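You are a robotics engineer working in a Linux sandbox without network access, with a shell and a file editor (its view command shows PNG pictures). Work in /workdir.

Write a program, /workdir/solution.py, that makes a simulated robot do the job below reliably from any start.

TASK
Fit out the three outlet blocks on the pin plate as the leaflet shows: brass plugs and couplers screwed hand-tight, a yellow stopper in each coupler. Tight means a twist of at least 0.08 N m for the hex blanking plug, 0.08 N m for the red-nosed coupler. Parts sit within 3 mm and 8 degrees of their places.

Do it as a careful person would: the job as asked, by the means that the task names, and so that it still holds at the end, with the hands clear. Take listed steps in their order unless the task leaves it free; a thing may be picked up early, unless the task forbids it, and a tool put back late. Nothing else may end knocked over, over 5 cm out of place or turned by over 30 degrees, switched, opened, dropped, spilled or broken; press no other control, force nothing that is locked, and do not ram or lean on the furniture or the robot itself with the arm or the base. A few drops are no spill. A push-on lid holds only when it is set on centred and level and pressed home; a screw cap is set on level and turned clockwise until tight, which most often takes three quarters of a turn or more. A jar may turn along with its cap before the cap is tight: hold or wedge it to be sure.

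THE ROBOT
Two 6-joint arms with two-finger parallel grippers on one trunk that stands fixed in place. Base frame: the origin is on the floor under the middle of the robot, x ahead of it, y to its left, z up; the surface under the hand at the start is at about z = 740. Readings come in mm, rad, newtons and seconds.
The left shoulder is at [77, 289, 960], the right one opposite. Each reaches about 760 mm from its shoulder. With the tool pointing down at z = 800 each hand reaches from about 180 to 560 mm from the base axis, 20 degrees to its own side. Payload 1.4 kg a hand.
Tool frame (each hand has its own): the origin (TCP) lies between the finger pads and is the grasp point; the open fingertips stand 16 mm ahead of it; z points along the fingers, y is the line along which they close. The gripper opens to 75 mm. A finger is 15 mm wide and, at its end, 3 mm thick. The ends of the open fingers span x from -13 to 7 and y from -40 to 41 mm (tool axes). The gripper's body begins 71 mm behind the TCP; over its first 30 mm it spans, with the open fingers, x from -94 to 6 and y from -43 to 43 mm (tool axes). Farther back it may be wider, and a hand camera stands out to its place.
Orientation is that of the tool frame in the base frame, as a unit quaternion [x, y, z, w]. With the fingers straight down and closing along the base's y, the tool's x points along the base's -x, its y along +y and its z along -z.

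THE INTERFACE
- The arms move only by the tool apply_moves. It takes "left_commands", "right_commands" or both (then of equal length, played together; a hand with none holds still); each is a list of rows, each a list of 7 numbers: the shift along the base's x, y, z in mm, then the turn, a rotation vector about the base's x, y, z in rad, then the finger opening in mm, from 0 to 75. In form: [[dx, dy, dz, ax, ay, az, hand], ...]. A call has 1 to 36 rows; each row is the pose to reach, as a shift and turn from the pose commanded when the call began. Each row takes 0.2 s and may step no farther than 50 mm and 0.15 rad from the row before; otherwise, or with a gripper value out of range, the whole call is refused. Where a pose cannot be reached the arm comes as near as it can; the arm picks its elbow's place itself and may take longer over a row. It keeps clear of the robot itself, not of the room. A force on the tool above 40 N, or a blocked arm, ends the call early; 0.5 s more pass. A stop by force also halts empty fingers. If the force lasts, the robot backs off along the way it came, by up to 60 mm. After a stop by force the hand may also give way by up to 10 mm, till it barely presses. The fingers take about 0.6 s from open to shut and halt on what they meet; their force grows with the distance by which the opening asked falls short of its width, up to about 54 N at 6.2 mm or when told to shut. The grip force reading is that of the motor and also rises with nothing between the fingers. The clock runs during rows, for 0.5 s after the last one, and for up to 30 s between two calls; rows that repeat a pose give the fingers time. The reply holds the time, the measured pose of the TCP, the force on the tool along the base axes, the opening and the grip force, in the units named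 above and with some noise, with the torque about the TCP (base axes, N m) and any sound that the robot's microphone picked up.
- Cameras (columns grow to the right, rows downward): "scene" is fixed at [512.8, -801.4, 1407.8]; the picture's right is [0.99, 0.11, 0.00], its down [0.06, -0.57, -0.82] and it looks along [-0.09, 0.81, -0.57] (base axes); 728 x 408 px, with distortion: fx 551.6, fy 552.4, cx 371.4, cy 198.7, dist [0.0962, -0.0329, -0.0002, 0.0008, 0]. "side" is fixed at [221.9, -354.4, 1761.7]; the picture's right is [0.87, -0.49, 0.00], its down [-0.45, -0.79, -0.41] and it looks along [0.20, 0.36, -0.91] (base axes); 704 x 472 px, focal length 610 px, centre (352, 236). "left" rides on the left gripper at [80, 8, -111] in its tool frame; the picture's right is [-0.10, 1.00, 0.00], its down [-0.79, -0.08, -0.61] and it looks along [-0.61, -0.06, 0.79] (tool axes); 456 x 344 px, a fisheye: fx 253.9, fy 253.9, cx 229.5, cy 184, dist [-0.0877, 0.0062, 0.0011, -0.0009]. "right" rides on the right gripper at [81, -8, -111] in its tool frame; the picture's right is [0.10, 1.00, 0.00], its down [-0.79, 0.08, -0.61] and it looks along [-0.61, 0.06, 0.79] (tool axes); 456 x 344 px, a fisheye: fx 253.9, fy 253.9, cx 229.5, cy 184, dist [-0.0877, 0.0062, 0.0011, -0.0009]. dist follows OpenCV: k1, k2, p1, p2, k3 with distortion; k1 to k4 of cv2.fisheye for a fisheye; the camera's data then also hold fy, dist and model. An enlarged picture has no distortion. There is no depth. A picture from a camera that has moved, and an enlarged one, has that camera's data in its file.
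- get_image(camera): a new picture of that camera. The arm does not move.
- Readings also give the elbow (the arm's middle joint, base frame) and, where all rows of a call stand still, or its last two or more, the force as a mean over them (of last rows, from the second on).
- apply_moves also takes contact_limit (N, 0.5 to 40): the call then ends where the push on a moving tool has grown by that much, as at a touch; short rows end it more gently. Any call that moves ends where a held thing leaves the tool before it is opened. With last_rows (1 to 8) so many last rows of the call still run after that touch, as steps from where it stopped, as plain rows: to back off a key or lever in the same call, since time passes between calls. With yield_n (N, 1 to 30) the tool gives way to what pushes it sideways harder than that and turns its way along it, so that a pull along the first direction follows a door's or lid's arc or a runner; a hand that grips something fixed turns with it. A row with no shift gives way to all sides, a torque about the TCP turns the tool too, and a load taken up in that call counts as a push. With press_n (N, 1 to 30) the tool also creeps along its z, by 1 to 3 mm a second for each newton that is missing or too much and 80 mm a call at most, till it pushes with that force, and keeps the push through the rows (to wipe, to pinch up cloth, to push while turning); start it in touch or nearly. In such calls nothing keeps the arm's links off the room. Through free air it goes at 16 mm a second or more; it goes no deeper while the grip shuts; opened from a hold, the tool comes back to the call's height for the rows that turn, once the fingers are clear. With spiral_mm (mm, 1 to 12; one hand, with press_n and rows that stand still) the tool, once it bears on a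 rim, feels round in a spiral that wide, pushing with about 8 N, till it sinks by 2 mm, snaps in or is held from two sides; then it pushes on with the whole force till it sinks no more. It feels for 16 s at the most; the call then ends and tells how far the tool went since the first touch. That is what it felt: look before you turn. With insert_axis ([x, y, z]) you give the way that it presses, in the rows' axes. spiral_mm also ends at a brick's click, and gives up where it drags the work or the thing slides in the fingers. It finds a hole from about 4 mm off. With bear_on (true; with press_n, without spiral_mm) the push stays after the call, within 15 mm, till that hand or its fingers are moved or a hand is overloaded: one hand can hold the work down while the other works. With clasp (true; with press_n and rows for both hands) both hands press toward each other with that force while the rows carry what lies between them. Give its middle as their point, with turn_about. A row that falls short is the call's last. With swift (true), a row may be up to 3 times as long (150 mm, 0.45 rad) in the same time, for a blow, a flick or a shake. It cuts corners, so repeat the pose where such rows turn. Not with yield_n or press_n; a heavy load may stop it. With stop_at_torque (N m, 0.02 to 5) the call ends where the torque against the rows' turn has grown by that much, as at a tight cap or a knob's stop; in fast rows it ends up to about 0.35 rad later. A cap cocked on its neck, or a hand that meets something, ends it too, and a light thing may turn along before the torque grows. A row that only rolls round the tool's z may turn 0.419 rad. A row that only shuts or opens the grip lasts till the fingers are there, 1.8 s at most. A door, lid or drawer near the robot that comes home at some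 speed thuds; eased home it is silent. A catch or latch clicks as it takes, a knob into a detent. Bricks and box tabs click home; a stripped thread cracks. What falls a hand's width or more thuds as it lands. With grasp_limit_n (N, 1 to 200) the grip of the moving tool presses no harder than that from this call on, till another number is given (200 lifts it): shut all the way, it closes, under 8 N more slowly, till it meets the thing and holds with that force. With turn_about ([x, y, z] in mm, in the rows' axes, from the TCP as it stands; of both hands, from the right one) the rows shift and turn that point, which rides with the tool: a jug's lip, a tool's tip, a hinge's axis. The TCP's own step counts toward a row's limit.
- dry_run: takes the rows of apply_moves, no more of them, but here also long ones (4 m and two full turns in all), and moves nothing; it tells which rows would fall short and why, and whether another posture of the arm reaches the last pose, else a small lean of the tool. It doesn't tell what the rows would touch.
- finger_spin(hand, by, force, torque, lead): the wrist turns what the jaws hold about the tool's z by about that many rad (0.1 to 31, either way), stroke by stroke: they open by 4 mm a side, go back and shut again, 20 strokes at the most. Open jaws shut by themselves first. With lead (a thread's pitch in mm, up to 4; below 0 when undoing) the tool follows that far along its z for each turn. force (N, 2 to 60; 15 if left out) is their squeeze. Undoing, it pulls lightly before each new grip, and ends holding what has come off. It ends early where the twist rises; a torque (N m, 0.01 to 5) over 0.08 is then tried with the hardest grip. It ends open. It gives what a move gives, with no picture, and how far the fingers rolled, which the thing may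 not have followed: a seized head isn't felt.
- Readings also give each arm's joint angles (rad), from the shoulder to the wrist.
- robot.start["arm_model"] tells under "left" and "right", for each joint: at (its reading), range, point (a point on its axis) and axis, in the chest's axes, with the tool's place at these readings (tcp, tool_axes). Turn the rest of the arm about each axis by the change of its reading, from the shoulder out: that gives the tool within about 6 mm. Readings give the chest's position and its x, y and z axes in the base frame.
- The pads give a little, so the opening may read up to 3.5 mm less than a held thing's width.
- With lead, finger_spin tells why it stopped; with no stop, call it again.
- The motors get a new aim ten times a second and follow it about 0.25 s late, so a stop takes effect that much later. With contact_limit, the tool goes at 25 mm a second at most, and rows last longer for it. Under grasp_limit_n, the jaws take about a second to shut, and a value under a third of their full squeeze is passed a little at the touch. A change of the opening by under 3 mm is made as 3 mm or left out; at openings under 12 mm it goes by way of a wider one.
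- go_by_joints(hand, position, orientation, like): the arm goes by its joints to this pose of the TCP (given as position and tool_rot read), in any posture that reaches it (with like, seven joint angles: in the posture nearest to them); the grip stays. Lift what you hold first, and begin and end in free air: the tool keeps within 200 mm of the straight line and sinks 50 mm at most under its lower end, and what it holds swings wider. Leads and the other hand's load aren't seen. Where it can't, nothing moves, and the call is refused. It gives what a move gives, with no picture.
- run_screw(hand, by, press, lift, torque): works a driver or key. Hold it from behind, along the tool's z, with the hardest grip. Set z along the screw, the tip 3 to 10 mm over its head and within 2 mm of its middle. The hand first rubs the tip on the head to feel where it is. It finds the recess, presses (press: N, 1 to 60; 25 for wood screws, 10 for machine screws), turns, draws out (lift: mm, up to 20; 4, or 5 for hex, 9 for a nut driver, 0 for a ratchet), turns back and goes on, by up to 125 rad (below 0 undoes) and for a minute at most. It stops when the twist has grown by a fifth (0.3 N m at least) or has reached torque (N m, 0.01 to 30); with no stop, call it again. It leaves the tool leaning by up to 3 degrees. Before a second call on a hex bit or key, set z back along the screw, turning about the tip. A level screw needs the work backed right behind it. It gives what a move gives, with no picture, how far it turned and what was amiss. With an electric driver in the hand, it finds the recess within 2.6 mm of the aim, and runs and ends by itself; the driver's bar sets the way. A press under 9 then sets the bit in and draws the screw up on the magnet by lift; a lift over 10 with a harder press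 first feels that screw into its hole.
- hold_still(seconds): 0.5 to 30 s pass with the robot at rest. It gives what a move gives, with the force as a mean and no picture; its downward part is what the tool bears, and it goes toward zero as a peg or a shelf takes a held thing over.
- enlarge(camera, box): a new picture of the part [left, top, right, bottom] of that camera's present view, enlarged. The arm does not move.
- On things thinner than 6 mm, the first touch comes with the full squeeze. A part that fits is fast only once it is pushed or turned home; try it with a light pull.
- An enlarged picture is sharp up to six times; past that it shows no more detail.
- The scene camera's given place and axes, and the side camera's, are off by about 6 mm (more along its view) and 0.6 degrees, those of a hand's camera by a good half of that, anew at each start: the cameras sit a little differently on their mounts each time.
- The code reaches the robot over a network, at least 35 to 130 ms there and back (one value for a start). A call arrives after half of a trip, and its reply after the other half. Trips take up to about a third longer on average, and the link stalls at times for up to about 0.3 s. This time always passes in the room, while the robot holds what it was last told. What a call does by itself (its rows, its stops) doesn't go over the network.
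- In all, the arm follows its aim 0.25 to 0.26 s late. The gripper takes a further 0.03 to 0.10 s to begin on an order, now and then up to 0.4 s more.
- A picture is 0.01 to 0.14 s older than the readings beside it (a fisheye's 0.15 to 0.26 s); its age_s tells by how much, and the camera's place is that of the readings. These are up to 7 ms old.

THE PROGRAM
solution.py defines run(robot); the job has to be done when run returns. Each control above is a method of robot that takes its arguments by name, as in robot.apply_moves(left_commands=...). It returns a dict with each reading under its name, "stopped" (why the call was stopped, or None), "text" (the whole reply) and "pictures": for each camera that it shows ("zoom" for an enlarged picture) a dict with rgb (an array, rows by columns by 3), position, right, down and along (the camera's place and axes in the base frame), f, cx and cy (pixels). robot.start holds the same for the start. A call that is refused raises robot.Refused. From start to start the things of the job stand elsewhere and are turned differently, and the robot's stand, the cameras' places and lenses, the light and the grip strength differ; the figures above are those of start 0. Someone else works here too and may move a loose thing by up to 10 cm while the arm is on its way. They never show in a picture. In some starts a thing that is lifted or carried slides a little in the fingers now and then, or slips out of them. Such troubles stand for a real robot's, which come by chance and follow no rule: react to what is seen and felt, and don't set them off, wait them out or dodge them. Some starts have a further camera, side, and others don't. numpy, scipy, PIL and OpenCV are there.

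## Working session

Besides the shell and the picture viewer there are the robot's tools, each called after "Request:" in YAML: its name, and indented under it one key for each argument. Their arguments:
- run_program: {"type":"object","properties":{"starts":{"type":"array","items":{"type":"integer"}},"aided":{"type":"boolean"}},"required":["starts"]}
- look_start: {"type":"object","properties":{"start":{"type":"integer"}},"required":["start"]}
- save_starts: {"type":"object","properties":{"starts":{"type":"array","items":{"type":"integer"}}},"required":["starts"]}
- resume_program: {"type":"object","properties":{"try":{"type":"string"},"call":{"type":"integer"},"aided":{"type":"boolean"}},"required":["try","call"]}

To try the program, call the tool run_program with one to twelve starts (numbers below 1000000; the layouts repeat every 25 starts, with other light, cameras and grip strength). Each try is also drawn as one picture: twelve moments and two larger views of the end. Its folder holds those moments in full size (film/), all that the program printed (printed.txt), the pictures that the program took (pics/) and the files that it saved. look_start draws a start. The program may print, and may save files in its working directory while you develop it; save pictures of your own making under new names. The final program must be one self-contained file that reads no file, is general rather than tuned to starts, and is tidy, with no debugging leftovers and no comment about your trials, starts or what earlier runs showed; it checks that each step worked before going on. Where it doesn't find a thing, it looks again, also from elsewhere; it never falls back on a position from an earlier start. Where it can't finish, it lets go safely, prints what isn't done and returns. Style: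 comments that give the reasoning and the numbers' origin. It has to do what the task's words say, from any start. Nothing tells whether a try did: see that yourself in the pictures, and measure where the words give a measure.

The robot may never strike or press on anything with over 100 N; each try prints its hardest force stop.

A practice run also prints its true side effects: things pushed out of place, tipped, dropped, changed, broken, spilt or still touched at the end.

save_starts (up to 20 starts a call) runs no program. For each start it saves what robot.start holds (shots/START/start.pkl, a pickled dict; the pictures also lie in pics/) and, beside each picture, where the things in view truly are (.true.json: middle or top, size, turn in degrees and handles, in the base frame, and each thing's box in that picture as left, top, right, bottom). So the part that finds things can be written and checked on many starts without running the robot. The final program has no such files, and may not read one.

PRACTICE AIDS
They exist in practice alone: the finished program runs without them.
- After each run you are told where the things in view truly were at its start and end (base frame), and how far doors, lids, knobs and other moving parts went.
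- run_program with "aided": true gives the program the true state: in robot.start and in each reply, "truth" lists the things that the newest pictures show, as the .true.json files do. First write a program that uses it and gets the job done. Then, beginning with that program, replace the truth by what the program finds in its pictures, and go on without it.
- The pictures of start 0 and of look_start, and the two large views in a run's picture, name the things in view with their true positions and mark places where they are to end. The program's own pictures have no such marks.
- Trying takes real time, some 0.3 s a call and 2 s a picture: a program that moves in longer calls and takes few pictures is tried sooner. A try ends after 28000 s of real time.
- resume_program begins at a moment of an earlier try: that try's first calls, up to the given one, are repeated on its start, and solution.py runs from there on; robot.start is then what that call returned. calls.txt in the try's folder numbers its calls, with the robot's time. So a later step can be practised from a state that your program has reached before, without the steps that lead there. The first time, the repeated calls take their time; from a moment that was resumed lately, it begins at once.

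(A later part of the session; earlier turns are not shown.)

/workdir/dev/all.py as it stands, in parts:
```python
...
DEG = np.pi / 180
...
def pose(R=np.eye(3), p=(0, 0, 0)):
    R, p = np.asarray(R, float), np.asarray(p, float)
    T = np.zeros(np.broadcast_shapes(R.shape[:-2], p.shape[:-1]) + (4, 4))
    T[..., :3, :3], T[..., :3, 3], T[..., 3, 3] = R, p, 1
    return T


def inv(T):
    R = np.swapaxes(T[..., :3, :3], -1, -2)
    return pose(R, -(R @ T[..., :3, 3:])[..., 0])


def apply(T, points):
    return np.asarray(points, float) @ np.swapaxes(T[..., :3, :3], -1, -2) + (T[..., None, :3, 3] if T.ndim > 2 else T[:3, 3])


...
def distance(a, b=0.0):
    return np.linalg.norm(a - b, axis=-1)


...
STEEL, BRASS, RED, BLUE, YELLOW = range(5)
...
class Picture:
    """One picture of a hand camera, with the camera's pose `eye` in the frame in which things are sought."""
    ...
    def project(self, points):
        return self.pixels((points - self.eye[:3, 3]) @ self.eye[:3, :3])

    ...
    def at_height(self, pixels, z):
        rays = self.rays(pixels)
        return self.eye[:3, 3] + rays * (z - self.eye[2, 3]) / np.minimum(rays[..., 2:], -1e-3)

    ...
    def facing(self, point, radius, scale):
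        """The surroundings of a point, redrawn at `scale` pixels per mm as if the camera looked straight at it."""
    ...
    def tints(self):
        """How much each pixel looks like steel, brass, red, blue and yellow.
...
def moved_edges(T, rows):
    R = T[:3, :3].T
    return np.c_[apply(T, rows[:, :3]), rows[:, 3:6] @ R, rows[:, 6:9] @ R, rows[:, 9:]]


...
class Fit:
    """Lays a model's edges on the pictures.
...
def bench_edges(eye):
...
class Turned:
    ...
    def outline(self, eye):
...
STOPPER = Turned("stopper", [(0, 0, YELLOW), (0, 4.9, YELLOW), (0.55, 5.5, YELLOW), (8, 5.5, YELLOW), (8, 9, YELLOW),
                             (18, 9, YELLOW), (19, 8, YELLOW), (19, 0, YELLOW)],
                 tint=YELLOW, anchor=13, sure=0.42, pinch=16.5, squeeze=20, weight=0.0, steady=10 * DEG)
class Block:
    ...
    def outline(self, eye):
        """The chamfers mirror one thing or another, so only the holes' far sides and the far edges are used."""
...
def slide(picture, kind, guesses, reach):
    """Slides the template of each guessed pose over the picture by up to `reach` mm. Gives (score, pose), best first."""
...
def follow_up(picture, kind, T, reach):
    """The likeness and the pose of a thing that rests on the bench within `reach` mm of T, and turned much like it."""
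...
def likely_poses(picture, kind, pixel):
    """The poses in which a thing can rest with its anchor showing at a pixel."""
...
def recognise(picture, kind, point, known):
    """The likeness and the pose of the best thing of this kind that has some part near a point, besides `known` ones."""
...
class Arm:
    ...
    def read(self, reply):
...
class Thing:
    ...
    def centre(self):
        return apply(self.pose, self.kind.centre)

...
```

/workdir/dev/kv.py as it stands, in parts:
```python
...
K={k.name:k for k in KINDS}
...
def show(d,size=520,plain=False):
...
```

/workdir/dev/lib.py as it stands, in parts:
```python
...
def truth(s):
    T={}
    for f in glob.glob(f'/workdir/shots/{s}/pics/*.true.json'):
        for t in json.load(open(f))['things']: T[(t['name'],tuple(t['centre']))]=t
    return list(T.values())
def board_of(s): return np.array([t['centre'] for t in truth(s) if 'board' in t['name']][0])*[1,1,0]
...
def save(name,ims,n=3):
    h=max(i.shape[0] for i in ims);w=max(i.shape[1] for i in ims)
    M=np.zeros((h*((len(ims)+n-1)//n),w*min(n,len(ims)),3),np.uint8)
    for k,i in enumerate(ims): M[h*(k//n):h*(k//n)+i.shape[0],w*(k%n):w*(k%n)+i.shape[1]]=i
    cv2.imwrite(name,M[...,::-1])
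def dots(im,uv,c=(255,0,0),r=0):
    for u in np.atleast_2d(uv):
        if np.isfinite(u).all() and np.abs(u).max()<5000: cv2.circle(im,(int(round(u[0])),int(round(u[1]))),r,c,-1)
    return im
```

```bash
cd /workdir && cat dev/src/45_scene.py dev/src/50_planning.py
```

```text
# ---------------------------------------------------------------- the scene and its dangers

# The robot's deck juts out over the table's edge: its front, underside and top in the base frame, and its colour.
DECK_FRONT, DECK_LOW, DECK_TOP, DECK = 162.5, 795.0, 852.0, shade([35, 33, 32])
# The leaflet on its easel: half its width, its height, and how far it leans back for each mm of that.
LEAFLET_HALF, LEAFLET_HEIGHT, LEAFLET_SLANT = 210.0, 265.0, np.tan(35 * DEG)
WORK_AREA = (-215, 215, -420, 420)  # the board and a hand's width round it


class Thing:
    def __init__(self, kind, T, likeness, fitted=False):
        self.kind, self.pose, self.likeness = kind, T, likeness
        self.fitted, self.home = fitted, False  # whether it has been put into a slot, and seen to sit right down in it
        self.may_stay = False  # whether it is known to lie well till its turn comes

    @property
    def centre(self):
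        return apply(self.pose, self.kind.centre)

    @property
    def precarious(self):
        return self.kind is COUPLER and 0.15 < abs(self.pose[2, 2]) < 0.8

    def outline(self, eye):
        return moved_edges(self.pose, self.kind.outline(apply(inv(self.pose), eye)))

    def covers(self, eye, points, margin):
        """Whether the lines of sight to points run through the box round it."""
        eye, points = apply(inv(self.pose), eye), apply(inv(self.pose), points)
        box = np.array([self.kind.hull.min(0) - margin, self.kind.hull.max(0) + margin])
        crossings = (box - eye) / (points - eye + 1e-9)[..., None, :]
        return np.maximum(crossings.min(-2).max(-1), 0) < np.minimum(crossings.max(-2).min(-1), 1)

    def overlaps(self, other):
        cores = apply(self.pose, self.kind.core)[:, None], apply(other.pose, other.kind.core)
        return distance(*cores).min() < 0.75 * (self.kind.radius + other.kind.radius)


class Scene:
    def __init__(self):
        self.things = []
        self.misses = []  # the tool's poses at picks that have failed since the last good one
        self.base = np.eye(4)  # the robot's base in the board's frame
        # Till it is seen, the leaflet is taken to stand all along the far side of the work area.
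        self.leaflet, self.leaflet_half = pose(p=(WORK_AREA[1] - 15, 0, TABLE_TOP)), np.inf

    def add(self, thing):
        """Of two things in one place, the likelier one is kept."""
        rivals = [other for other in self.things if other.overlaps(thing)]
        if all(not other.fitted and other.likeness < thing.likeness for other in rivals) or thing.fitted:
            self.things = [other for other in self.things if other.fitted or other not in rivals] + [thing]

    def loose(self, *kinds):
        return [thing for thing in self.things if thing.kind in kinds and not thing.fitted]

    def supposing(self, gone=(), added=()):
        scene = copy.copy(self)
        scene.things = [thing for thing in self.things if thing not in gone] + list(added)
        return scene

    def surplus(self, kind):
        return sum(thing.kind is kind for thing in self.things) - len(SEATS)

    def missing(self):
        return [kind for kind in KINDS if self.surplus(kind) < 0]

    def weed(self):
        """A thing too many that seems to lie on the plate is its stripe or a pin."""
        for thing in sorted(self.loose(*KINDS), key=lambda thing: thing.likeness):
            if within(thing.centre, PLATE, -10) and self.surplus(thing.kind) > 0:
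                self.things.remove(thing)

    def landmarks(self, eye, stack=()):
        """The edges that tell an arm its place: those of a stack of things, else of the bench and the seated blocks."""
        parts = []
        for owner in stack or [None, *(thing for thing in self.things if thing.home and thing.kind is BLOCK)]:
            rows = owner.outline(eye) if owner else bench_edges(eye)
            for thing in self.things:
                if thing is not owner:
                    rows = rows[~thing.covers(eye, rows[:, :3], 2.5)]
            parts.append(rows[~self.behind_deck(eye, rows[:, :3])])
        return np.concatenate(parts)

    def hidden(self, thing, eye):
        """The share of a thing that the deck and other things hide."""
        points = apply(thing.pose, thing.kind.hull)
        covered = [other.covers(eye, points, 0) for other in self.things if other is not thing]
        return np.any([self.behind_deck(eye, points), *covered], 0).mean()

    def behind_deck(self, eyes, points):
        a, b = (np.asarray(p) @ self.base[:3, :3] - self.base[:3, 3] @ self.base[:3, :3] for p in (eyes, points))
        share = np.clip((a[..., 2] - DECK_TOP) / np.maximum(a[..., 2] - b[..., 2], 1), 0, 1)
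        return a[..., 0] + share * (b[..., 0] - a[..., 0]) < DECK_FRONT + 4

    def above(self, tools, height):
        """Tool poses drawn back from the bench. They keep to the pads' plane, and veer from the deck where it is near."""
        nearness = ramp(apply(inv(self.base), tools[..., :3, 3])[..., :1], DECK_FRONT + 80, DECK_FRONT + 40)
        way, closing = height * Z + 0.8 * nearness * max(height - 12, 0) * self.base[:3, 0], tools[..., :3, 1]
        return shifted(tools, way - closing * (way * closing).sum(-1, keepdims=True))

    def find_deck(self, pictures):
        """Corrects the base's place, which the arms give to a centimetre or so, by the deck's lower edge."""
        edge = line_edges([DECK_FRONT, -340, DECK_LOW], [DECK_FRONT, 340, DECK_LOW], X, 8, GREEN - DECK)
        pictures = [picture for picture in pictures if apply(inv(self.base), picture.eye[:3, 3])[0] > DECK_FRONT + 60]
        if pictures:
            fit = Fit(pictures, lambda _: edge, self.base, np.diag([10, 0, 0, 0, 0, DEG])[:, ::5], (30, 18, 10, 5, 3), noise=1)
            log('  deck', fit.count, fit.share, 'moved', gap(self.base, fit.pose)[0], 'base', fit.pose[:3, 3], 'yaw', np.degrees(heading(fit.pose[:3, 0])))  #D
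            if fit.count > 20:
                self.base = fit.pose

    def find_leaflet(self, pictures):
        """Finds the leaflet's lower edge: paper above it, wood before it."""
        x, y, yaw = lattice(np.arange(170, 330, 4), np.arange(-200, 201, 20), np.arange(-15, 16, 1.5) * DEG).T
        feet = pose(rot(yaw[:, None] * Z), np.c_[x, y, TABLE_TOP + 0 * x])
        edge = np.linspace(-LEAFLET_HALF, LEAFLET_HALF, 21)[:, None] * Y
        scores = np.zeros(len(feet))
        for picture in pictures:
            paper = ramp(picture.shades[..., 0] - picture.shades[..., 2], 0.6, 0.4)
            above, before = (picture.project(apply(feet, edge + offset)) for offset in ([4, 0, 6], [-7, 0, 0]))
            scores += ((sample(paper, above) - sample(paper, before) - 0.3) * picture.sees(above) * picture.sees(before)).sum(1)
        log('  leaflet', scores.max(), feet[scores.argmax()][:3, 3], np.degrees(yaw[scores.argmax()]))  #D
        if scores.max() > 8:
            self.leaflet, self.leaflet_half = feet[scores.argmax()], LEAFLET_HALF + 20


def hand_points(shut, wide):
    """Points on the hand, as its fingers move between two openings, each with the room that it needs.

    The fingertips are placed by sight and may come near; farther back, errors grow.
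    """
    points = []
    for z in (16, 8, 0, -10, -21, -33, -44, -54):
        x0, x1, thick = (np.interp(-z, -FINGER[:, 0], FINGER[:, i]) for i in (1, 2, 3))
        section = np.r_[lattice(np.linspace(x0, x1, int((x1 - x0) / 15) + 2), [wide / 2 + thick], [z]),
                        lattice([x0, x1], [shut / 2], [z])]
        points += [np.c_[section * [1, side, 1], np.full(len(section), (16 - z) / 15)] for side in (-1, 1)]
    half = max(45, wide / 2 + 22)
    points += [lattice(np.linspace(-95, 7, 8), [-half, half], [-71, -101], [6]),
               lattice([-95, 7], np.linspace(-half, half, 7)[1:-1], [-71, -101], [6])]
    points += [lattice([x], [-22, 0, 22], [z], [6]) for x, z in ((102, -123), (89.5, -107), (72, -121), (85, -138))]  # camera
    points += [lattice([25, 42, 58], [-10, 10], [-115], [6]), lattice([-44], [0], [-130, -166, -240], [45])]  # bracket, wrist
    return np.concatenate(points)


def deck_room(tools, body):
    """For each tool pose in the base frame: the room that the points of `body` have to spare from the deck."""
    x, z = (tools[:, ::2, :] @ np.c_[body[:, :3], np.ones(len(body))].T).transpose(1, 0, 2)
    return (np.maximum(x - DECK_FRONT, np.maximum(z - DECK_TOP, DECK_LOW - z)) - body[:, 3]).min(1)


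class Relief:
    """The heights of the bench and of what stands about, to rate poses of the hand by.

    Things `underfoot` count as bench, which the fingertips may all but touch.
    """

    CELL, CORNER, SHAPE = 2, np.array([-280, -560]), (380, 560)
    REACHES = np.array([0, 2, 4, 8, 12, 16, 24, 34, 50, 70, 96], np.float32)
    PLACES = np.concatenate([np.indices(SHAPE).transpose(1, 2, 0) * CELL + CORNER, np.zeros(SHAPE + (1,))], -1)
    GROUND = ground(PLACES).astype(np.float32)

    def __init__(self, scene, underfoot=()):
        self.scene = scene
        x, y, _ = apply(inv(scene.leaflet), self.PLACES).transpose(2, 0, 1)
        heights = (TABLE_TOP + np.minimum(x / LEAFLET_SLANT, LEAFLET_HEIGHT)) * (x > 0) * (np.abs(y) < scene.leaflet_half)
        # Nothing is sought beyond the work area, so things of a hand's height are taken to stand there.
        heights = np.maximum(heights, (TABLE_TOP + 120) * (np.abs(self.PLACES[..., 1]) > WORK_AREA[3] + 60)).astype(np.float32)
        floor = self.GROUND.copy()
        for thing in scene.things:
            hull, target = apply(thing.pose, thing.kind.hull), floor if thing in underfoot else heights
            outline = cv2.convexHull(np.c_[self.cells(hull)[::-1]].astype(np.int32))
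            np.maximum(target, cv2.fillConvexPoly(np.zeros_like(target), outline, hull[:, 2].max()), out=target)
        self.floor = np.max([self.spread(floor, reach) - 2 * reach for reach in (0, 2, 4)], 0)  # steps get a steep skirt
        levels = [heights]
        for growth in np.diff(self.REACHES):
            levels.append(self.spread(levels[-1], growth))
        self.levels = np.stack(levels, -1)

    def spread(self, heights, reach):
        return cv2.dilate(heights, cv2.getStructuringElement(cv2.MORPH_ELLIPSE, (2 * int(reach / self.CELL) + 1,) * 2))

    def cells(self, points):
        return tuple(np.clip((points[..., i] - self.CORNER[i]) / self.CELL + 0.5, 0, self.SHAPE[i] - 1).astype(int)
                     for i in (0, 1))

    def room(self, points):
        """How far points are from what stands about, sideways or upwards."""
        return np.minimum(points[..., 2:].astype(np.float32) - self.levels[self.cells(points)], self.REACHES).max(-1)

    def danger(self, tools, body):
        """For each tool pose: about 1 where the points of `body` have little room to spare, and 20 where they strike."""
        dangers = np.zeros(len(tools))
        for first in range(0, len(tools), 1000):
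            points = apply(tools[first:first + 1000], body[:, :3])
            floor = (points[..., 2] - self.floor[self.cells(points)] - body[:, 3]).min(1)
            deck = deck_room(inv(self.scene.base) @ tools[first:first + 1000], body)
            room = np.minimum((self.room(points) - body[:, 3]).min(1), deck)
            dangers[first:first + 1000] = 1.5 * np.exp(np.minimum(-floor / 1.5, 20)) + 12 * np.exp(-room / 3)
        return dangers


# ---------------------------------------------------------------- planning
# The hand cannot stand a lying part up in its port in one go, and not every port is in reach of the arm that can
# pick it. So a thing may be put down and gripped anew. Costs are on the scale of `Relief.danger`.

HOVER, CLOSE = 70, 25  # the heights from which a place is looked at, on the way down to it
HOPELESS = 25
STROKE = 8  # of the 24 spins: two flats of a hexagon
SPINS = pose(rot(round_about(24)[:, None] * Z))


class Slot:
    """Where a thing belongs: its pose there is `home`, and on its way down it first touches `depth` higher."""

    # The thread is 7.5 mm long, the stopper's stem 8; the pins stand 9 mm above the seat.
    PLACES = {BLOCK: (0 * Z, 9), PLUG: (BLOCK.PORTS[0] - 7.5 * Z, 7.5), COUPLER: (BLOCK.PORTS[1] - 7.5 * Z, 7.5),
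              STOPPER: (BLOCK.PORTS[1] + (COUPLER.length - 7.5 - 8) * Z, 8)}

    def __init__(self, kind, seat):
        place, self.depth = self.PLACES[kind]
        self.kind, self.seat, self.home = kind, seat, seat @ pose(p=place)
        self.mouth = self.home[:3, 3] + self.depth * Z
        self.threaded = kind in (PLUG, COUPLER)
        self.bearers = {BLOCK: (), STOPPER: (BLOCK, COUPLER)}.get(kind, (BLOCK,))
        self.thing = None  # what has been put in
        self.driven, self.done = False, False  # whether that has been screwed or pressed home, and seen to be there

    def __str__(self):
        return f"the {self.kind.name} of the {('right', 'middle', 'left')[1 + int(np.sign(self.seat[1, 3]))]} outlet"

    def stack(self, scene):
        """The fitted things on which this one is to sit."""
        return [thing for thing in scene.things
                if thing.fitted and thing.kind in self.bearers and abs(thing.pose[1, 3] - self.seat[1, 3]) < BLOCK.radius]


def grips(kind):
    """The poses in the tool's frame in which a thing can be held: by its sides at any lean, or by its ends."""
    leaning = tool_turn(0, round_about(72)).transpose(0, 2, 1)
    if kind is BLOCK:
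        leaning = leaning[leaning[:, 2, 2] < -0.4]
        return placed(np.r_[leaning, leaning @ rot(np.pi * Z)], kind.pinch, PINCH)
    # Fingers that come from its underside take it 5 mm sooner, for a part on its head has its grip right on the bench.
    sideways = placed(leaning @ rot(np.pi / 2 * Z), kind.pinch, PINCH) @ pose(p=np.outer(2.5 * (1 + leaning[:, 2, 2]), Z))
    # A long part that lies by a step of the bench may leave room for the fingers only lower down.
    lower = [sideways[np.abs(leaning[:, 2, 2]) < 0.8][::2] @ pose(p=by * Z) for by in np.arange(11, kind.pinch[2] - 10, 11)]
    return np.concatenate([sideways, *lower, placed(rot(np.outer([-1, 1], np.pi / 2 * X)), kind.centre, PINCH)])


def grip_width(kind, held):
    return np.where(np.abs(held[..., 1, 2]) > 0.7, kind.length, kind.width)


def grip_opening(kind, held):
    """9 mm to spare on each side is twice what the hand misses its place by."""
    return np.minimum(grip_width(kind, held) + 18, OPEN)


def squared(kind, T):
    """A resting thing's pose without the noise in its tilt; for a lying part, rolled so that its y axis is level."""
    axis = T[:3, 2]
    if abs(axis[2]) > 0.99:
        return turned(T, np.cross(axis, np.sign(axis[2]) * Z), apply(T, kind.centre))
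    if kind is BLOCK or abs(axis[2]) > 0.8:
        return T
    level = unit(np.cross(Z, axis))
    return pose(np.c_[np.cross(level, axis), level, axis], T[:3, 3])


def grounded(kind, R, spot):
    """The pose in which a thing with the turn R touches the bench, its centre over a spot."""
    return placed(R, kind.centre, spot - ((kind.hull - kind.centre) @ R[2]).min() * Z)


def levelled(kind, T):
    """The pose into which a thing drops when it is let go at T, on level ground."""
    centre, axis = apply(T, kind.centre), T[:3, 2]
    to = np.sign(axis[2]) * Z if abs(axis[2]) > 0.8 else unit(axis * [1, 1, 0])
    return grounded(kind, rot(np.cross(axis, to)) @ T[:3, :3], np.r_[centre[:2], ground(centre)])


def rate(arm, relief, kind, poses, helds):
    """The costs and the tool's poses for holding a thing at each of `poses` in each of the ways `helds`."""
    tools = poses[..., None, :, :] @ inv(helds)
    costs = np.full(tools.shape[:-2], np.inf)
    for width in np.unique(grip_width(kind, helds)):
        alike = grip_width(kind, helds) == width
        open_to = np.nonzero(alike & (tools[..., 2, 2] < -0.4) & (np.abs(tools[..., 2, 1]) < 0.6))
        low = tools[open_to]
        high = relief.scene.above(low, HOVER)
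        joints = np.array([arm.joints_for(low), arm.joints_for(high)])
        able = joint_room(joints).min(0) > 0
        open_to, low, high, joints = tuple(i[able] for i in open_to), low[able], high[able], joints[:, able]
        body = hand_points(width, grip_opening(kind, helds[alike][0]))
        close = relief.scene.above(low, CLOSE)
        # The robot itself keeps off the deck by its readings, and as if the fingers were open.
        deck = np.min([deck_room(forward(arm.side, q), hand_points(OPEN, OPEN)) for q in (*joints, arm.joints_for(close))], 0)
        unseen = sum(relief.scene.behind_deck((T @ arm.mount)[:, :3, 3], low[:, :3, 3] - 10 * relief.scene.base[:3, 0])
                     for T in (high, close))
        # Besides danger: joints near their limits, a stretched and shaky arm, a strong lean, a cant, an unusual grip.
        costs[open_to] = (relief.danger(low, body) + 12 * np.exp(-deck / 3) + 1.5 * unseen ** 2
                          + 4.5 * np.exp(-joint_room(joints).min(0) / 0.06) + 2 * ramp(joints[..., 2].min(0), 0.9, 0.5)
                          + 0.4 * low[:, 2, 0] ** 2 + 10 * low[:, 2, 1] ** 2 + 0.8 * (width != kind.width))
    return costs, tools


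class Plan:
    """The cheapest ways into a slot, by either arm and over any rests on the bench."""

    REGRIP = 2.5

    def __init__(self, scene, arms, slot):
        self.arms, self.slot, self.kind = arms, slot, slot.kind
        self.grips, self.spins = grips(self.kind), SPINS[:1] if self.kind is BLOCK else SPINS
        self.strays = [thing for thing in scene.loose(self.kind) if within(thing.centre, PLATE)]  # they have to be used first
        self.relief = Relief(scene)
        self.slot_relief = Relief(scene.supposing(gone=[slot.thing, *self.strays]), underfoot=slot.stack(scene))
        postures = self.kind.postures(12)
        self.rests = np.array([grounded(self.kind, R, spot) for spot in self.spots() for R in postures[:1] + postures[-12:]])
        room = self.relief.room(apply(self.rests, self.kind.hull[::3])).min(1)
        self.resting = self.REGRIP + 12 * np.exp(-room / 3)
        axes = self.grips[:, :3, 2]
        tilts = np.arccos(np.clip(axes @ axes.T, -1, 1))
        pinches = apply(inv(self.grips), PINCH[None])[:, 0]
        alike = (distance(pinches[:, None], pinches) < 2) & (self.grips[:, None, 1, 1] * self.grips[:, 1, 1] > -0.5)
        tilting = np.where(alike & (tilts < 1.05 * self.kind.steady), (tilts / self.kind.steady) ** 2, np.inf)

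        # Value iteration: `to_go` is what is left to pay for a thing at each rest, `in_hand` for one in each grip.
        taking = {arm: rate(arm, self.relief, self.kind, self.rests[:, None] @ self.spins, self.grips)[0].min(1)
                  for arm in arms}
        leaving = {arm: (taking[arm][:, None] + tilting).min(2) + self.resting[:, None] for arm in arms}
        fitting = {arm: self.rate_fitting(arm, self.grips)[0].min(0) for arm in arms}
        self.to_go = np.full(len(self.rests), np.inf)
        for _ in range(5):
            self.in_hand = {arm: np.minimum(fitting[arm], (leaving[arm] + self.to_go[:, None]).min(0)) for arm in arms}
            self.to_go = np.min([(taking[arm] + self.in_hand[arm]).min(1) for arm in arms], 0)

    def spots(self):
        """Level places on the board and the rack, well away from other things and from each other."""
        places = lattice(np.arange(-126, 127, 14), np.arange(-300, 301, 14), [0])
        places[:, 2] = ground(places)
        under = places[:, None] + np.outer([0.5, 1], max(self.kind.size, 25) * ring(round_about(12))).reshape(-1, 3)
        room = np.minimum(self.relief.room(places), 70)
        level = np.all([ground(under, inset) == places[:, 2:] for inset in (-4, 4)], (0, 2))
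        good = level & (places[:, 2] < PLATE_TOP)
        good &= room >= min(self.kind.size + 20, room[good].max())
        spots = []
        for place in places[good][np.argsort(distance(places[good, :2]) - 3 * room[good])]:
            if all(distance(place, spot) > 55 for spot in spots):
                spots.append(place)
        return spots

    def rate_fitting(self, arm, helds):
        costs, tools = rate(arm, self.slot_relief, self.kind, self.slot.home @ self.spins, helds)
        # At about this lean the camera sees the place that the thing goes to, and a block's top or a part's foot.
        lean = 0.2 if self.kind is BLOCK else 0.3
        costs += ((np.arctan2(-tools[..., 2, 0], -tools[..., 2, 2]) - lean) / (lean + 0.05)) ** 4
        costs[:, grip_width(self.kind, helds) != self.kind.width] = np.inf
        if self.slot.threaded:
            costs = np.max([np.roll(costs, turn, 0) for turn in range(STROKE + 1)], 0)
        return costs, tools

    def pick(self, scene, thing, near=None, loyalty=0):
        """The cost, the arm, the tool's pose and the grip for taking a thing. The arm and the tool's turn `near` are
        given up only to save more than `loyalty`."""
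        T, relief = squared(self.kind, thing.pose), Relief(scene.supposing(gone=[thing]))
        if self.kind is BLOCK:
            # Pads that meet it askew roll it level with themselves.
            rolls = np.arange(-3, 4) * 10 * DEG
            poses, askew = np.array([turned(T, roll * T[:3, 0], apply(T, BLOCK.pinch)) for roll in rolls]), (rolls / 0.2) ** 2
        else:
            poses, askew = T @ SPINS, (wrap(round_about(24), np.pi / 3) / 0.5) ** 2 * (self.kind is PLUG and abs(T[2, 2]) > 0.8)
        options = []
        for arm in self.arms:
            costs, tools = rate(arm, relief, self.kind, poses, self.grips)
            costs += askew[:, None] + self.in_hand[arm]
            costs += 3 * sum((np.abs(tools - miss) < [0.3, 0.3, 0.3, 30]).all((-2, -1)) for miss in scene.misses[-3:])
            change = np.minimum(distance(tools[..., :3, :3], near[1][:3, :3]).sum(-1) / 2, 1) if near and arm is near[0] else 1
            rank = costs + loyalty * change
            best = np.unravel_index(rank.argmin(), costs.shape)
            options.append((rank[best], costs[best], arm, tools[best], self.grips[best[1]]))
        return min(options, key=lambda option: option[0])[1:]

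    def retake(self):
        """The arm, the grip and the pose at which strokes begin, for a part that is in the slot already."""
        helds = self.grips[:72]
        costs = np.array([self.rate_fitting(arm, helds)[0] for arm in self.arms])
        if costs.min() > HOPELESS:
            raise Trouble("there is no room to grip it")
        arm, spin, grip = np.unravel_index(costs.argmin(), costs.shape)
        return self.arms[arm], helds[grip], self.slot.home @ self.spins[spin]

    def release(self, arm, may_fit):
        """For the thing that an arm holds: the tool's pose at letting go, and whether that is in the slot."""
        tilts = np.linspace(-1, 1, 5)
        helds = np.array([turned(arm.held, tilt * self.kind.steady * Y, PINCH) for tilt in tilts])
        costs, tools = rate(arm, self.relief, self.kind, self.rests[:, None] @ self.spins, helds)
        costs += tilts ** 2 + (self.resting + np.minimum(self.to_go, HOPELESS))[:, None, None]
        best = np.unravel_index(costs.argmin(), costs.shape)
        centre = apply(self.rests[best[0]], self.kind.centre)
        rest = grounded(self.kind, (tools[best] @ arm.held)[:3, :3], np.r_[centre[:2], ground(centre)])
        fit_costs, fit_tools = self.rate_fitting(arm, arm.held[None])
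        log('  release cost', costs[best], 'fit', fit_costs.min())  #D
        if may_fit and fit_costs.min() < costs[best]:
            return fit_tools[fit_costs.argmin(), 0], True
        if costs[best] > 4 * HOPELESS:
            raise Trouble(f"there is no place to put the {self.kind.name} down")
        return rest @ inv(arm.held), False
```

```bash
cd /workdir && cat runs/044_start1007/pics/1069_right.json; echo; cat dev/build.py; cat dev/s8.py; ls dev; ls shots/7 2>/dev/null; grep -h -m3 -i -e board -e plate shots/7/pics/*scene*.true.json | cut -c1-600
```

```text
{"position": [325.3, -278.6, 949.5], "right": [-0.1774, 0.9829, -0.0509], "down": [0.6595, 0.1572, 0.7351], "along": [0.7304, 0.0968, -0.676], "f": 253.9, "cx": 229.5, "cy": 184.0, "fy": 253.9, "dist": [-0.0877, 0.0062, 0.0011, -0.0009], "model": "fisheye", "age_s": 0.228}
"""build.py final | build.py [state] [extra.py ...]"""
import sys,glob,re,base64,os
s=''.join(open(p).read() for p in sorted(glob.glob('/workdir/dev/src/*.py')))
if sys.argv[1:]==['final']:
    s=''.join(l for l in s.splitlines(True) if not l.rstrip().endswith('#D'))
else:
    for extra in ['/workdir/dev/hooks.py']+sys.argv[1:]: s+='\n\n'+(('STATE = %r\n'%base64.b64encode(open(extra,'rb').read())) if extra.endswith('.state') else open(extra).read())
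open('/workdir/solution.py','w').write(s)
os.chdir('/tmp'); exec(compile(s,'solution.py','exec'),{'__name__':'x'})
def resume(robot):
    job = restore(robot)
    seek0, reg0, done = Job.seek, Job.register, set()
    def seek(self, slot, home):
        i = self.slots.index(slot)
        if i == 6 and i not in done:
            done.add(i); A = self.arm
            q = A.joints_for(shifted(home, [0, -4, slot.depth - 1]) @ inv(A.held))
            A.line(A.tool_at(q), speed=4); A.bear(q, -3.5 * Z); self.register(slot); log('FAKE seek'); return
        seek0(self, slot, home)
    def register(self, slot, strict=False):
        off = reg0(self, slot, strict); i = self.slots.index(slot)
        if i > 6 and i not in done and off[2] < -1.5:
            done.add(i); A = self.arm; q = A.q.copy()
            for f in (1.5, 2, 2.5, 3, 3.5, 4, 4.5, 5):
                A.bear(q, f * (-1) ** (i + 1) * unit(A.tool[:3, 0] * [1, 1, 0]) - 3.5 * Z)
                o = (A.tool @ A.held)[:3, 3] - slot.mouth; log('FAKE push', f, o)
                if distance(o[:2]) > 5: break
            A.bear(A.q, -3.5 * Z)
            off = reg0(self, slot, strict)
        return off
    Job.seek, Job.register = seek, register
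    for slot in job.slots[6:7]: job.fill(slot)
    log('END')
a1.py
a10.py
a2.py
a3.py
a4.py
a5.py
a6.py
a7.py
a8.py
a9.py
all.py
b1.py
b2.py
b3.py
b4.py
b5.py
b6.py
b7.py
b8.py
b9.py
ba.py
build.py
c1.py
c2.py
d1.py
d2.py
d3.py
d4.py
e1.py
e10.py
e11.py
e12.py
e13.py
e2.py
e3.py
e4.py
e5.py
e6.py
e7.py
e8.py
e9.py
ed.py
f1.py
final_030.py
final_034.py
final_044.py
g0.py
g1.py
g2.py
g3.py
g4.py
g5.py
g6.py
g7.py
hooks.py
k.py
k1.py
k2.py
k3.py
k4.py
k5.py
k6.py
k7.py
kin0.py
kv.py
lathe.py
lg.sh
lib.py
m0.py
mont.py
p1.py
p2.py
p3.py
p4.py
q1.py
s1.py
s2.py
s3.py
s4.py
s5.py
s6.py
s7.py
s8.py
sk.py
src
src_026
src_028
src_032
src_033
src_034
src_038
src_039
src_044
src_old
t1.py
t2.py
tab.py
v0.py
xhelp.py
y1.py
zv.py
pics
start.pkl
{"time_s": 0.0, "things": [{"name": "twin-port outlet block", "centre": [468.0, 185.0, 765.0], "size": [100.0, 51.0, 26.0], "yaw": 0.0, "tilt": 0, "foot_top_z": [752.0, 778.0], "box": [440, 160, 490, 187]}, {"name": "yellow dust stopper", "centre": [264.0, -204.0, 761.0], "size": [18.0, 18.0, 19.0], "yaw": 162.0, "tilt": 0, "foot_top_z": [752.0, 771.0], "box": [286, 247, 298, 260]}, {"name": "twin-port outlet block", "centre": [468.0, 272.0, 765.0], "size": [100.0, 51.0, 26.0], "yaw": 0.0, "tilt": 0, "foot_top_z": [752.0, 778.0], "box": [452, 142, 498, 169]}, {"name": "yellow dust stopper", "c
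```

```bash
cd /workdir && cat dev/hooks.py; cat dev/lib.py | head -60; cat dev/kv.py; ls runs | awk -F_ '{print $1}' | uniq | tr '\n' ' '; for r in 030 034 036 037 038 039 040; do echo $r $(ls runs/${r}_*/kept*.pkl 2>/dev/null | wc -l); done; df -h /workdir | tail -1
```

```text
import pickle, time, base64
LOG = open('log.txt', 'w')
PICS, TRUTH, CLOCK = [], {}, [0.0]
KEY = {'twin': 'block', 'hex ': 'plug', 'red-': 'coupler', 'yell': 'stopper'}
BOARD0 = None
def log(*a):
    np.set_printoptions(precision=1, suppress=True, linewidth=220)
    print('%4d' % CLOCK[0], *[f'{x:.2f}' if isinstance(x, (float, np.floating)) else x for x in a], file=LOG, flush=True)
def keep(tag, A, P, **kw):
    d = dict(tag=tag, t=CLOCK[0], png=cv2.imencode('.png', P.rgb)[1], f=P.focal[0], fy=P.focal[1], cx=P.centre[0] + .5, cy=P.centre[1] + .5, eye=P.eye, tool=A.tool, mount=A.mount,
             opening=A.opening, hand=A.hand, cargo=A.cargo and A.cargo.name, held=A.held, q=A.q, truth=list(TRUTH.get('now', [])), board=BOARD0, clear=cv2.imencode('.png', P.clear)[1], **kw)
    if P.warp is not None: d.update(model='fisheye', dist=list(P.warp[3::-1]))
    with open('kept%02d.pkl' % (CLOCK[0] // 250), 'ab') as f: pickle.dump(d, f)
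def heard(A, reply):
    CLOCK[0] = reply['time_s']
    lines = [l for l in reply['text'].split('\n') if 'sound' in l or 'hear' in l or 'short' in l or 'reach' in l]
    if lines or reply['stopped']: log('      !!', reply['stopped'], lines)
def true_near(point):
    ts = [t for t in TRUTH.get('now', []) if t['name'][:4] in KEY]
    if not ts or BOARD0 is None: return ''
    t = min(ts, key=lambda t: distance(np.array(t['centre']) - BOARD0, point))
    return '| true %s off %s yaw %d tilt %d' % (KEY[t['name'][:4]], np.round(point - np.array(t['centre']) + BOARD0, 1), t['yaw'], t['tilt'])
def describe(kind, T):
    c = apply(T, kind.centre)
    return '%s at %s tilt %.0f dir %.0f %s' % (kind.name, np.round(c, 1), np.degrees(np.arccos(np.clip(T[2, 2], -1, 1))), np.degrees(heading(T[:3, 0] if abs(T[2, 2]) > .8 else T[:3, 2])), true_near(c))
def angles(T): return 'yaw %.0f lean %.0f cant %.0f' % tuple(np.degrees([wrap(heading(T[:3, 1]) - np.pi / 2), np.arctan2(-T[2, 0], -T[2, 2]), np.arcsin(np.clip(T[2, 1], -1, 1))]))
def final_look(job, thing, tool):
    A = job.arm; job.look(); z = job.zoom(thing.centre, thing.kind.size + 12); s, T = follow_up(z, thing.kind, thing.pose, 7)
    keep('final', A, z, kind=thing.kind.name, was=thing.pose, found=T, likeness=s)
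    c = apply(inv(A.tool) @ T, thing.kind.centre) - apply(inv(tool), thing.centre)
    log('    final look', s, 'thing off in tool', c, describe(thing.kind, T))
class Spy:
    def __init__(s, robot):
        global BOARD0
        s.r, s.start, s.Refused, s.n, s.tcps = robot, robot.start, robot.Refused, 0, [0 * Z]
        for t in robot.start.get('truth', []):
            if 'board' in t['name']: BOARD0 = np.array(t['centre']) * [1, 1, 0]
            if 'leaflet' in t['name']: log('true leaflet', t['centre'], t['yaw'])
        log('true board', BOARD0)
    def __getattr__(s, name):
        def call(**kw):
            r = getattr(s.r, name)(**kw); s.n += 1
            if r.get('truth'):
                TRUTH['now'] = r['truth']
                tcps = [np.array(r[h + '_position']) for h in SIDE if h + '_position' in r] or s.tcps
                s.tcps = tcps
                for t in r['truth']:
                    if t['name'][:4] in KEY:
                        c = np.array(t['centre'], float); known = TRUTH.setdefault(t['name'], [])
                        if not any(distance(c, k) < 6 for k in known):
                            if len(known) >= 3 and min(distance(c, p) for p in tcps) > 45 and BOARD0 is not None: log('TRUE NEW PLACE', KEY[t['name'][:4]], c - BOARD0, 'tilt', t['tilt'])
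                            known.append(c)
            return r
        return call
def checkpoint(job, name):
    state = dict(arms=[{k: (v.name if k == 'cargo' and v else v) for k, v in A.__dict__.items() if k not in ('robot', 'reply', 'lens', 'partner')} for A in job.arms], active=job.arms.index(job.arm),
                 scene={k: v for k, v in job.scene.__dict__.items() if k != 'things'}, things=[dict(t.__dict__, kind=t.kind.name) for t in job.scene.things], board=BOARD0, n=job.arm.robot.n,
                 slots=[s.thing and job.scene.things.index(s.thing) for s in job.slots])
    pickle.dump(state, open('%s.state' % name, 'wb')); log('checkpoint', name, 'after call', job.arm.robot.n)
def restore(robot):
    global BOARD0
    s = pickle.loads(base64.b64decode(STATE)); K = {k.name: k for k in KINDS}; BOARD0 = s['board']; robot.n = s['n'] + 2
    robot.start = dict(robot.start, pictures={h: robot.r.get_image(camera=h)['pictures'][h] for h in SIDE})
    job = Job(robot)
    for A, d in zip(job.arms, s['arms']): A.__dict__.update(d, cargo=K.get(d['cargo']))
    job.arm = job.arms[s['active']]; job.scene.__dict__.update(s['scene'])
    for d in s['things']:
        t = Thing(K[d['kind']], d['pose'], 0); t.__dict__.update(d, kind=K[d['kind']]); job.scene.things.append(t)
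    for slot, i in zip(job.slots, s['slots']): slot.thing = None if i is None else job.scene.things[i]; slot.done = slot.driven = i is not None
    return job
_run = run
def run(robot):
    import traceback
    try: (resume(Spy(robot)) if 'STATE' in globals() else _run(robot))
    except Exception: log('CRASH', traceback.format_exc()); print('crash')
def resume(robot):
    job = restore(robot)
    try: job.assemble(); job.retire()
    except Trouble as t: log('STOPPED', t)
    log('END')
import glob,pickle,json,sys
exec(compile(''.join(open(p).read() for p in sorted(glob.glob('/workdir/dev/src/*.py'))),'/workdir/dev/all.py','exec'))
open('/workdir/dev/all.py','w').write(''.join(open(p).read() for p in sorted(glob.glob('/workdir/dev/src/*.py'))))
np.set_printoptions(precision=2,suppress=True,linewidth=190)
def truth(s):
    T={}
    for f in glob.glob(f'/workdir/shots/{s}/pics/*.true.json'):
        for t in json.load(open(f))['things']: T[(t['name'],tuple(t['centre']))]=t
    return list(T.values())
def board_of(s): return np.array([t['centre'] for t in truth(s) if 'board' in t['name']][0])*[1,1,0]
class Still:
    class Refused(Exception): pass
    def __init__(s,n): s.start=pickle.load(open(f'/workdir/shots/{n}/start.pkl','rb'))
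    def get_image(s,camera): return s.start
def save(name,ims,n=3):
    h=max(i.shape[0] for i in ims);w=max(i.shape[1] for i in ims)
    M=np.zeros((h*((len(ims)+n-1)//n),w*min(n,len(ims)),3),np.uint8)
    for k,i in enumerate(ims): M[h*(k//n):h*(k//n)+i.shape[0],w*(k%n):w*(k%n)+i.shape[1]]=i
    cv2.imwrite(name,M[...,::-1])
def dots(im,uv,c=(255,0,0),r=0):
    for u in np.atleast_2d(uv):
        if np.isfinite(u).all() and np.abs(u).max()<5000: cv2.circle(im,(int(round(u[0])),int(round(u[1]))),r,c,-1)
    return im
"""kv.py run  t0 t1 [tags]  -> /tmp/kv.png with overlays"""
exec(open('/workdir/dev/lib.py').read())
K={k.name:k for k in KINDS}
def load(run,t0=0,t1=1e9):
    out=[]
    for p in sorted(glob.glob(f'/workdir/runs/{run}/kept*.pkl')):
        n=p[-6:-4]
        if n.isdigit() and (int(n)*250>t1+1 or int(n)*250+250<t0): continue
        with open(p,'rb') as f:
            while True:
                try: out.append(pickle.load(f))
                except EOFError: break
    return [d for d in out if t0<=d['t']<t1+1]
def pic(d,mask=True):
    P=Picture(dict(d,rgb=cv2.imdecode(d['png'],1)),d['eye'])
    if mask: P.clear=cv2.imdecode(d['clear'],0)
    return P
def show(d,size=520,plain=False):
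    P=pic(d); k=size/P.rgb.shape[1]; im=cv2.resize(P.rgb,None,fx=k,fy=k,interpolation=cv2.INTER_CUBIC); cl=cv2.resize(P.clear,im.shape[1::-1],interpolation=cv2.INTER_NEAREST)
    if not plain:
        if d['tag']=='locate': im[cl==0]=(im[cl==0]*.6).astype(np.uint8)
        def draw(pts,c): dots(im,(P.project(pts)+.5)*k-.5,c,1 if size>600 else 0)
        if d['tag']=='locate': draw(bench_edges(P.eye[:3,3])[:,:3],(255,0,255))
        if d['cargo']: T=d['tool']@d['held']; draw(moved_edges(T,K[d['cargo']].outline(apply(inv(T),P.eye[:3,3])))[:,:3],(0,255,0))
        if d.get('found') is not None: T=d['found']; draw(moved_edges(T,K[d['kind']].outline(apply(inv(T),P.eye[:3,3])))[:,:3],(0,255,255))
    cv2.putText(im,'%s %d'%(d['tag'],d['t']),(4,16),0,.55,(255,255,255),2); return im
if __name__=='__main__':
    t0,t1=map(float,sys.argv[2:4]); D=load(sys.argv[1],t0,t1); tags=[a for a in sys.argv[4:] if a!='plain']
    S=[d for d in D if t0<=d['t']<t1+1 and (not tags or d['tag'] in tags)]; print(len(S),[(d['tag'],int(d['t'])) for d in S][:30])
    S=S[:12]; n=2 if len(S)<=4 else 3 if len(S)<=9 else 4
    save('/tmp/kv.png',[show(d,1500//n,'plain' in sys.argv) for d in S],n)
002 004 005 006 007 008 009 010 011 012 013 014 015 016 017 018 019 020 021 022 023 024 025 026 027 028 029 030 031 032 033 034 035 036 037 038 039 040 041 042 043 044 030 66
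034 98
036 2
037 2
038 98
039 99
040 99
/dev/vda        252G  8.9G   73G  11% /
```

```bash
cd /workdir && cat > dev/h1.py <<'E'
exec(open('/workdir/dev/lib.py').read())
import os
R='/workdir/runs/044_start1007/pics/'
B=board_of(7)
def load(n,cam):
    d=json.load(open(f'{R}{n}_{cam}.json')); d['rgb']=cv2.imread(f'{R}{n}_{cam}.png')[...,::-1]
    eye=pose(Rotation.from_matrix(np.c_[d['right'],d['down'],d['along']]).as_matrix(),np.array(d['position'])-B)
    return Picture(d,eye)
def located(nw,nz,cam='right'):
    W,P=load(nw,cam),load(nz,'zoom'); eye=W.eye; W.eye=np.eye(4)
    fit=Fit([W],lambda p: moved_edges(inv(eye),bench_edges(apply(eye,p))),np.eye(4),np.diag(np.r_[12,12,12,np.full(3,3*DEG)]),(30,24,18,12,8,5,3,3))
    P.eye=eye@inv(fit.pose)
    P.clear&=cv2.erode((P.rgb.astype(int).max(2)>60).astype(np.uint8),None,iterations=2)|(P.tints()[YELLOW]>0.2)
    return P,fit
def cases():
    ns=sorted((int(f.split('_')[0]),f.split('_')[1][:-4]) for f in os.listdir(R) if f.endswith('png'))
    last=None
    for n,c in ns:
        if c!='zoom': last=(n,c); prev=n; continue
        if n==prev+1 and n>1015: yield last[0],n,last[1]
        prev=n if n==prev+1 else -5
if __name__=='__main__':
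    out=[]
    for nw,nz,cam in cases():
        P,fit=located(nw,nz,cam)
        if fit.share<0.4: continue
        y=cv2.GaussianBlur(P.tints()[YELLOW],(0,0),12); v,u=np.unravel_index(y.argmax(),y.shape)
        pt=P.at_height(np.array([u,v]),767)
        if y.max()<0.5 or pt[1]>-140: continue
        out.append((nz,P,pt))
        print(nz,fit.count,round(fit.share,2),pt,end=' ')
        s,T=recognise(P,STOPPER,pt,[]); print('best %.2f tilt %.0f'%(s,np.degrees(np.arccos(np.clip(T[2,2],-1,1)))),end=' | ')
        for T in list(likely_poses(P,STOPPER,P.project(pt)))[:2]:
            c,T=slide(P,STOPPER,[T],11)[0]; s,T=follow_up(P,STOPPER,T,4); print('%.2f %.2f'%(c,s),end=' | ')
        print()
    pickle.dump([(n,dict(rgb=P.rgb,f=P.focal[0],cx=P.centre[0]+.5,cy=P.centre[1]+.5),P.eye,P.clear,pt) for n,P,pt in out],open('/tmp/h1.pkl','wb'))
E
python3 dev/h1.py
```

```text
1018 344 0.48 [ -45.94 -285.86  767.  ] best 0.66 tilt 178 | 0.66 0.66 | 0.62 0.65 | 
1021 438 0.61 [ -45.38 -283.21  767.  ] best 0.66 tilt 178 | 0.63 0.65 | 0.60 0.66 | 
1022 438 0.61 [ -45.87 -284.15  767.  ] best 0.67 tilt 178 | 0.62 0.64 | 0.60 0.67 | 
1023 438 0.61 [ -45.65 -283.71  767.  ] best 0.67 tilt 178 | 0.62 0.64 | 0.59 0.66 | 
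1024 438 0.61 [ -46.56 -282.25  767.  ] best 0.50 tilt 179 | 0.48 0.48 | 0.45 0.50 | 
1025 438 0.61 [ -46.36 -284.94  767.  ] best 0.68 tilt 178 | 0.63 0.63 | 0.61 0.68 | 
1026 438 0.61 [ -46.28 -284.63  767.  ] best 0.68 tilt 178 | 0.63 0.64 | 0.62 0.68 | 
1050 350 0.49 [  30.44 -252.81  767.  ] best 0.66 tilt 2 | 0.66 0.66 | 0.59 0.64 | 
1051 350 0.49 [  30.72 -252.2   767.  ] best 0.65 tilt 2 | 0.64 0.65 | 0.58 0.64 | 
1056 350 0.49 [  31.07 -251.28  767.  ] best 0.67 tilt 2 | 0.66 0.68 | 0.59 0.63 | 
1057 350 0.49 [  30.59 -252.48  767.  ] best 0.66 tilt 2 | 0.66 0.66 | 0.59 0.64 | 
1065 398 0.58 [  29.28 -247.25  767.  ] best 0.69 tilt 179 | 0.65 0.69 | 0.62 0.68 | 
1066 398 0.58 [  27.81 -245.71  767.  ] best 0.34 tilt 90 | 0.42 0.27 | 0.29 0.24 | 
1070 324 0.73 [  31.18 -247.75  767.  ] best 0.71 tilt 178 | 0.75 0.71 | 0.65 0.72 | 
1073 258 0.72 [  29.42 -247.99  767.  ] best 0.68 tilt 178 | 0.67 0.63 | 0.64 0.68 | 
1194 274 0.88 [ -25.34 -287.37  767.  ] best 0.49 tilt 2 | 0.45 0.50 | 0.37 0.27 | 
1204 268 0.87 [ -43.96 -244.97  767.  ] best 0.71 tilt 1 | 0.76 0.72 | 0.67 0.70 | 
1207 392 0.56 [ -48.24 -247.48  767.  ] best 0.70 tilt 0 | 0.74 0.70 | 0.67 0.69 | 
1210 333 0.48 [ -48.36 -246.    767.  ] best 0.62 tilt 178 | 0.62 0.60 | 0.60 0.62 | 
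1433 295 0.9 [ -29.12 -277.75  767.  ] best 0.59 tilt 1 | 0.56 0.59 | 0.45 0.48 | 
1443 287 0.89 [ -42.39 -248.62  767.  ] best 0.71 tilt 179 | 0.77 0.70 | 0.70 0.71 | 
1446 387 0.56 [ -46.58 -251.07  767.  ] best 0.72 tilt 0 | 0.74 0.73 | 0.66 0.70 | 
1449 352 0.5 [ -46.78 -250.27  767.  ] best 0.63 tilt 178 | 0.62 0.61 | 0.58 0.62 | 
1563 276 0.88 [ -26.17 -284.21  767.  ] best 0.55 tilt 1 | 0.50 0.54 | 0.38 0.27 | 
1573 274 0.88 [ -48.93 -244.29  767.  ] best 0.74 tilt 180 | 0.75 0.71 | 0.69 0.74 | 
1576 415 0.59 [ -51.75 -250.97  767.  ] best 0.71 tilt 0 | 0.73 0.70 | 0.66 0.70 | 
1579 350 0.5 [ -50.6  -250.51  767.  ] best 0.61 tilt 178 | 0.60 0.60 | 0.57 0.62 | 
1695 293 0.89 [ -29.19 -280.08  767.  ] best 0.57 tilt 0 | 0.53 0.56 | 0.40 0.46 | 
1705 283 0.88 [ -43.91 -249.44  767.  ] best 0.71 tilt 178 | 0.75 0.71 | 0.69 0.70 | 
```

```bash
cd /workdir && python3 - <<'E'
exec(open('dev/lib.py').read())
import collections
C=collections.Counter()
for s in range(25):
    for t in truth(s):
        if t['name'][:4] in ('yell','hex ','red-'): C[t['name'][:4],int(round(t['tilt']/30)*30)]+=1
print(sorted(C.items()))
print([ (t['centre'],t['tilt']) for t in truth(7) if 'stopper' in t['name']], board_of(7))
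E
cat > dev/h2.py <<'E'
__name__='x'; exec(open('/workdir/dev/kv.py').read())
import collections,os
KEY={'twin':'block','hex ':'plug','red-':'coupler','yell':'stopper'}
C=collections.Counter(); out=[]
for run in sorted(os.listdir('/workdir/runs')):
    if int(run[:3])<24: continue
    try: D=load(run)
    except Exception as e: print(run,e); continue
    for d in D:
        if d['tag']!='again' or d.get('board') is None or d['kind']=='block': continue
        k=K[d['kind']]; c=apply(d['found'],k.centre)
        ts=[t for t in d['truth'] if KEY.get(t['name'][:4])==k.name and distance(np.array(t['centre'])-d['board'],c)<15]
        if len(ts)!=1: continue
        tilt=np.degrees(np.arccos(np.clip(d['found'][2,2],-1,1)))
        C[k.name,int(round(ts[0]['tilt']/90)*90),int(round(tilt/90)*90)]+=1
        d=dict(d,run=run,true=ts[0]); del d['truth']; out.append(d)
for k in sorted(C): print(k,C[k])
pickle.dump(out,open('/tmp/again.pkl','wb'))
E
time python3 dev/h2.py
```

```text
[(('hex ', 0), 66), (('hex ', 90), 5), (('hex ', 180), 4), (('red-', 0), 6), (('red-', 60), 4), (('red-', 90), 57), (('red-', 120), 8), (('yell', 0), 73), (('yell', 90), 2)]
[([264.0, -204.0, 761.0], 0), ([265.0, -135.0, 761.0], 0), ([310.0, -300.0, 761.0], 0)] [395. -15.   0.]
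('coupler', 0, 0) 527
('coupler', 90, 90) 702
('plug', 0, 0) 438
('plug', 90, 90) 109
('plug', 180, 0) 1
('plug', 180, 180) 20
('stopper', 0, 0) 422
('stopper', 90, 0) 3
('stopper', 90, 90) 30
real	0m6.400s
user	0m3.329s
sys	0m2.898s
```

```bash
cd /workdir && cat > dev/h3.py <<'E'
__name__='x'; exec(open('/workdir/dev/kv.py').read())
D=pickle.load(open('/tmp/again.pkl','rb'))
def tilt(T): return np.degrees(np.arccos(np.clip(T[2,2],-1,1)))
bad=[d for d in D if abs(tilt(d['found'])-d['true']['tilt'])>50]
for d in bad: print(d['run'],d['t'],d['kind'],d['true']['tilt'],tilt(d['found']),d['likeness'],np.array(d['true']['centre'])-d['board'])
H=pickle.load(open('/tmp/h1.pkl','rb'))
ims=[show(d,360) for d in bad][:4]
for n,data,eye,clear,pt in H:
    if n in (1057,1070,1073,1207):
        P=Picture(data,eye); P.clear=clear
        for T in list(likely_poses(P,STOPPER,P.project(pt)))[:2]:
            c,T=slide(P,STOPPER,[T],11)[0]; s,T=follow_up(P,STOPPER,T,4)
            Q=P.facing(pt,18,10); im=Q.rgb.copy()
            dots(im,Q.project(moved_edges(T,STOPPER.outline(apply(inv(T),P.eye[:3,3])))[:,:3]),(0,0,255),1)
            cv2.putText(im,'%d %.2f'%(n,s),(4,16),0,.55,(255,255,255),2); ims.append(im)
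save('/tmp/kv.png',ims,4)
E
python3 dev/h3.py
```

```text
030_start68 2036.2 stopper 55 3.907505658411802 0.4223431646823883 [  86. -230.  763.]
039_start106 913.3 plug 180 0.7160599784509123 0.4291728138923645 [-50.  11. 763.]
039_start109 97.6 coupler 68 122.21699345647735 0.3300199508666992 [ 164. -333.  756.]
```

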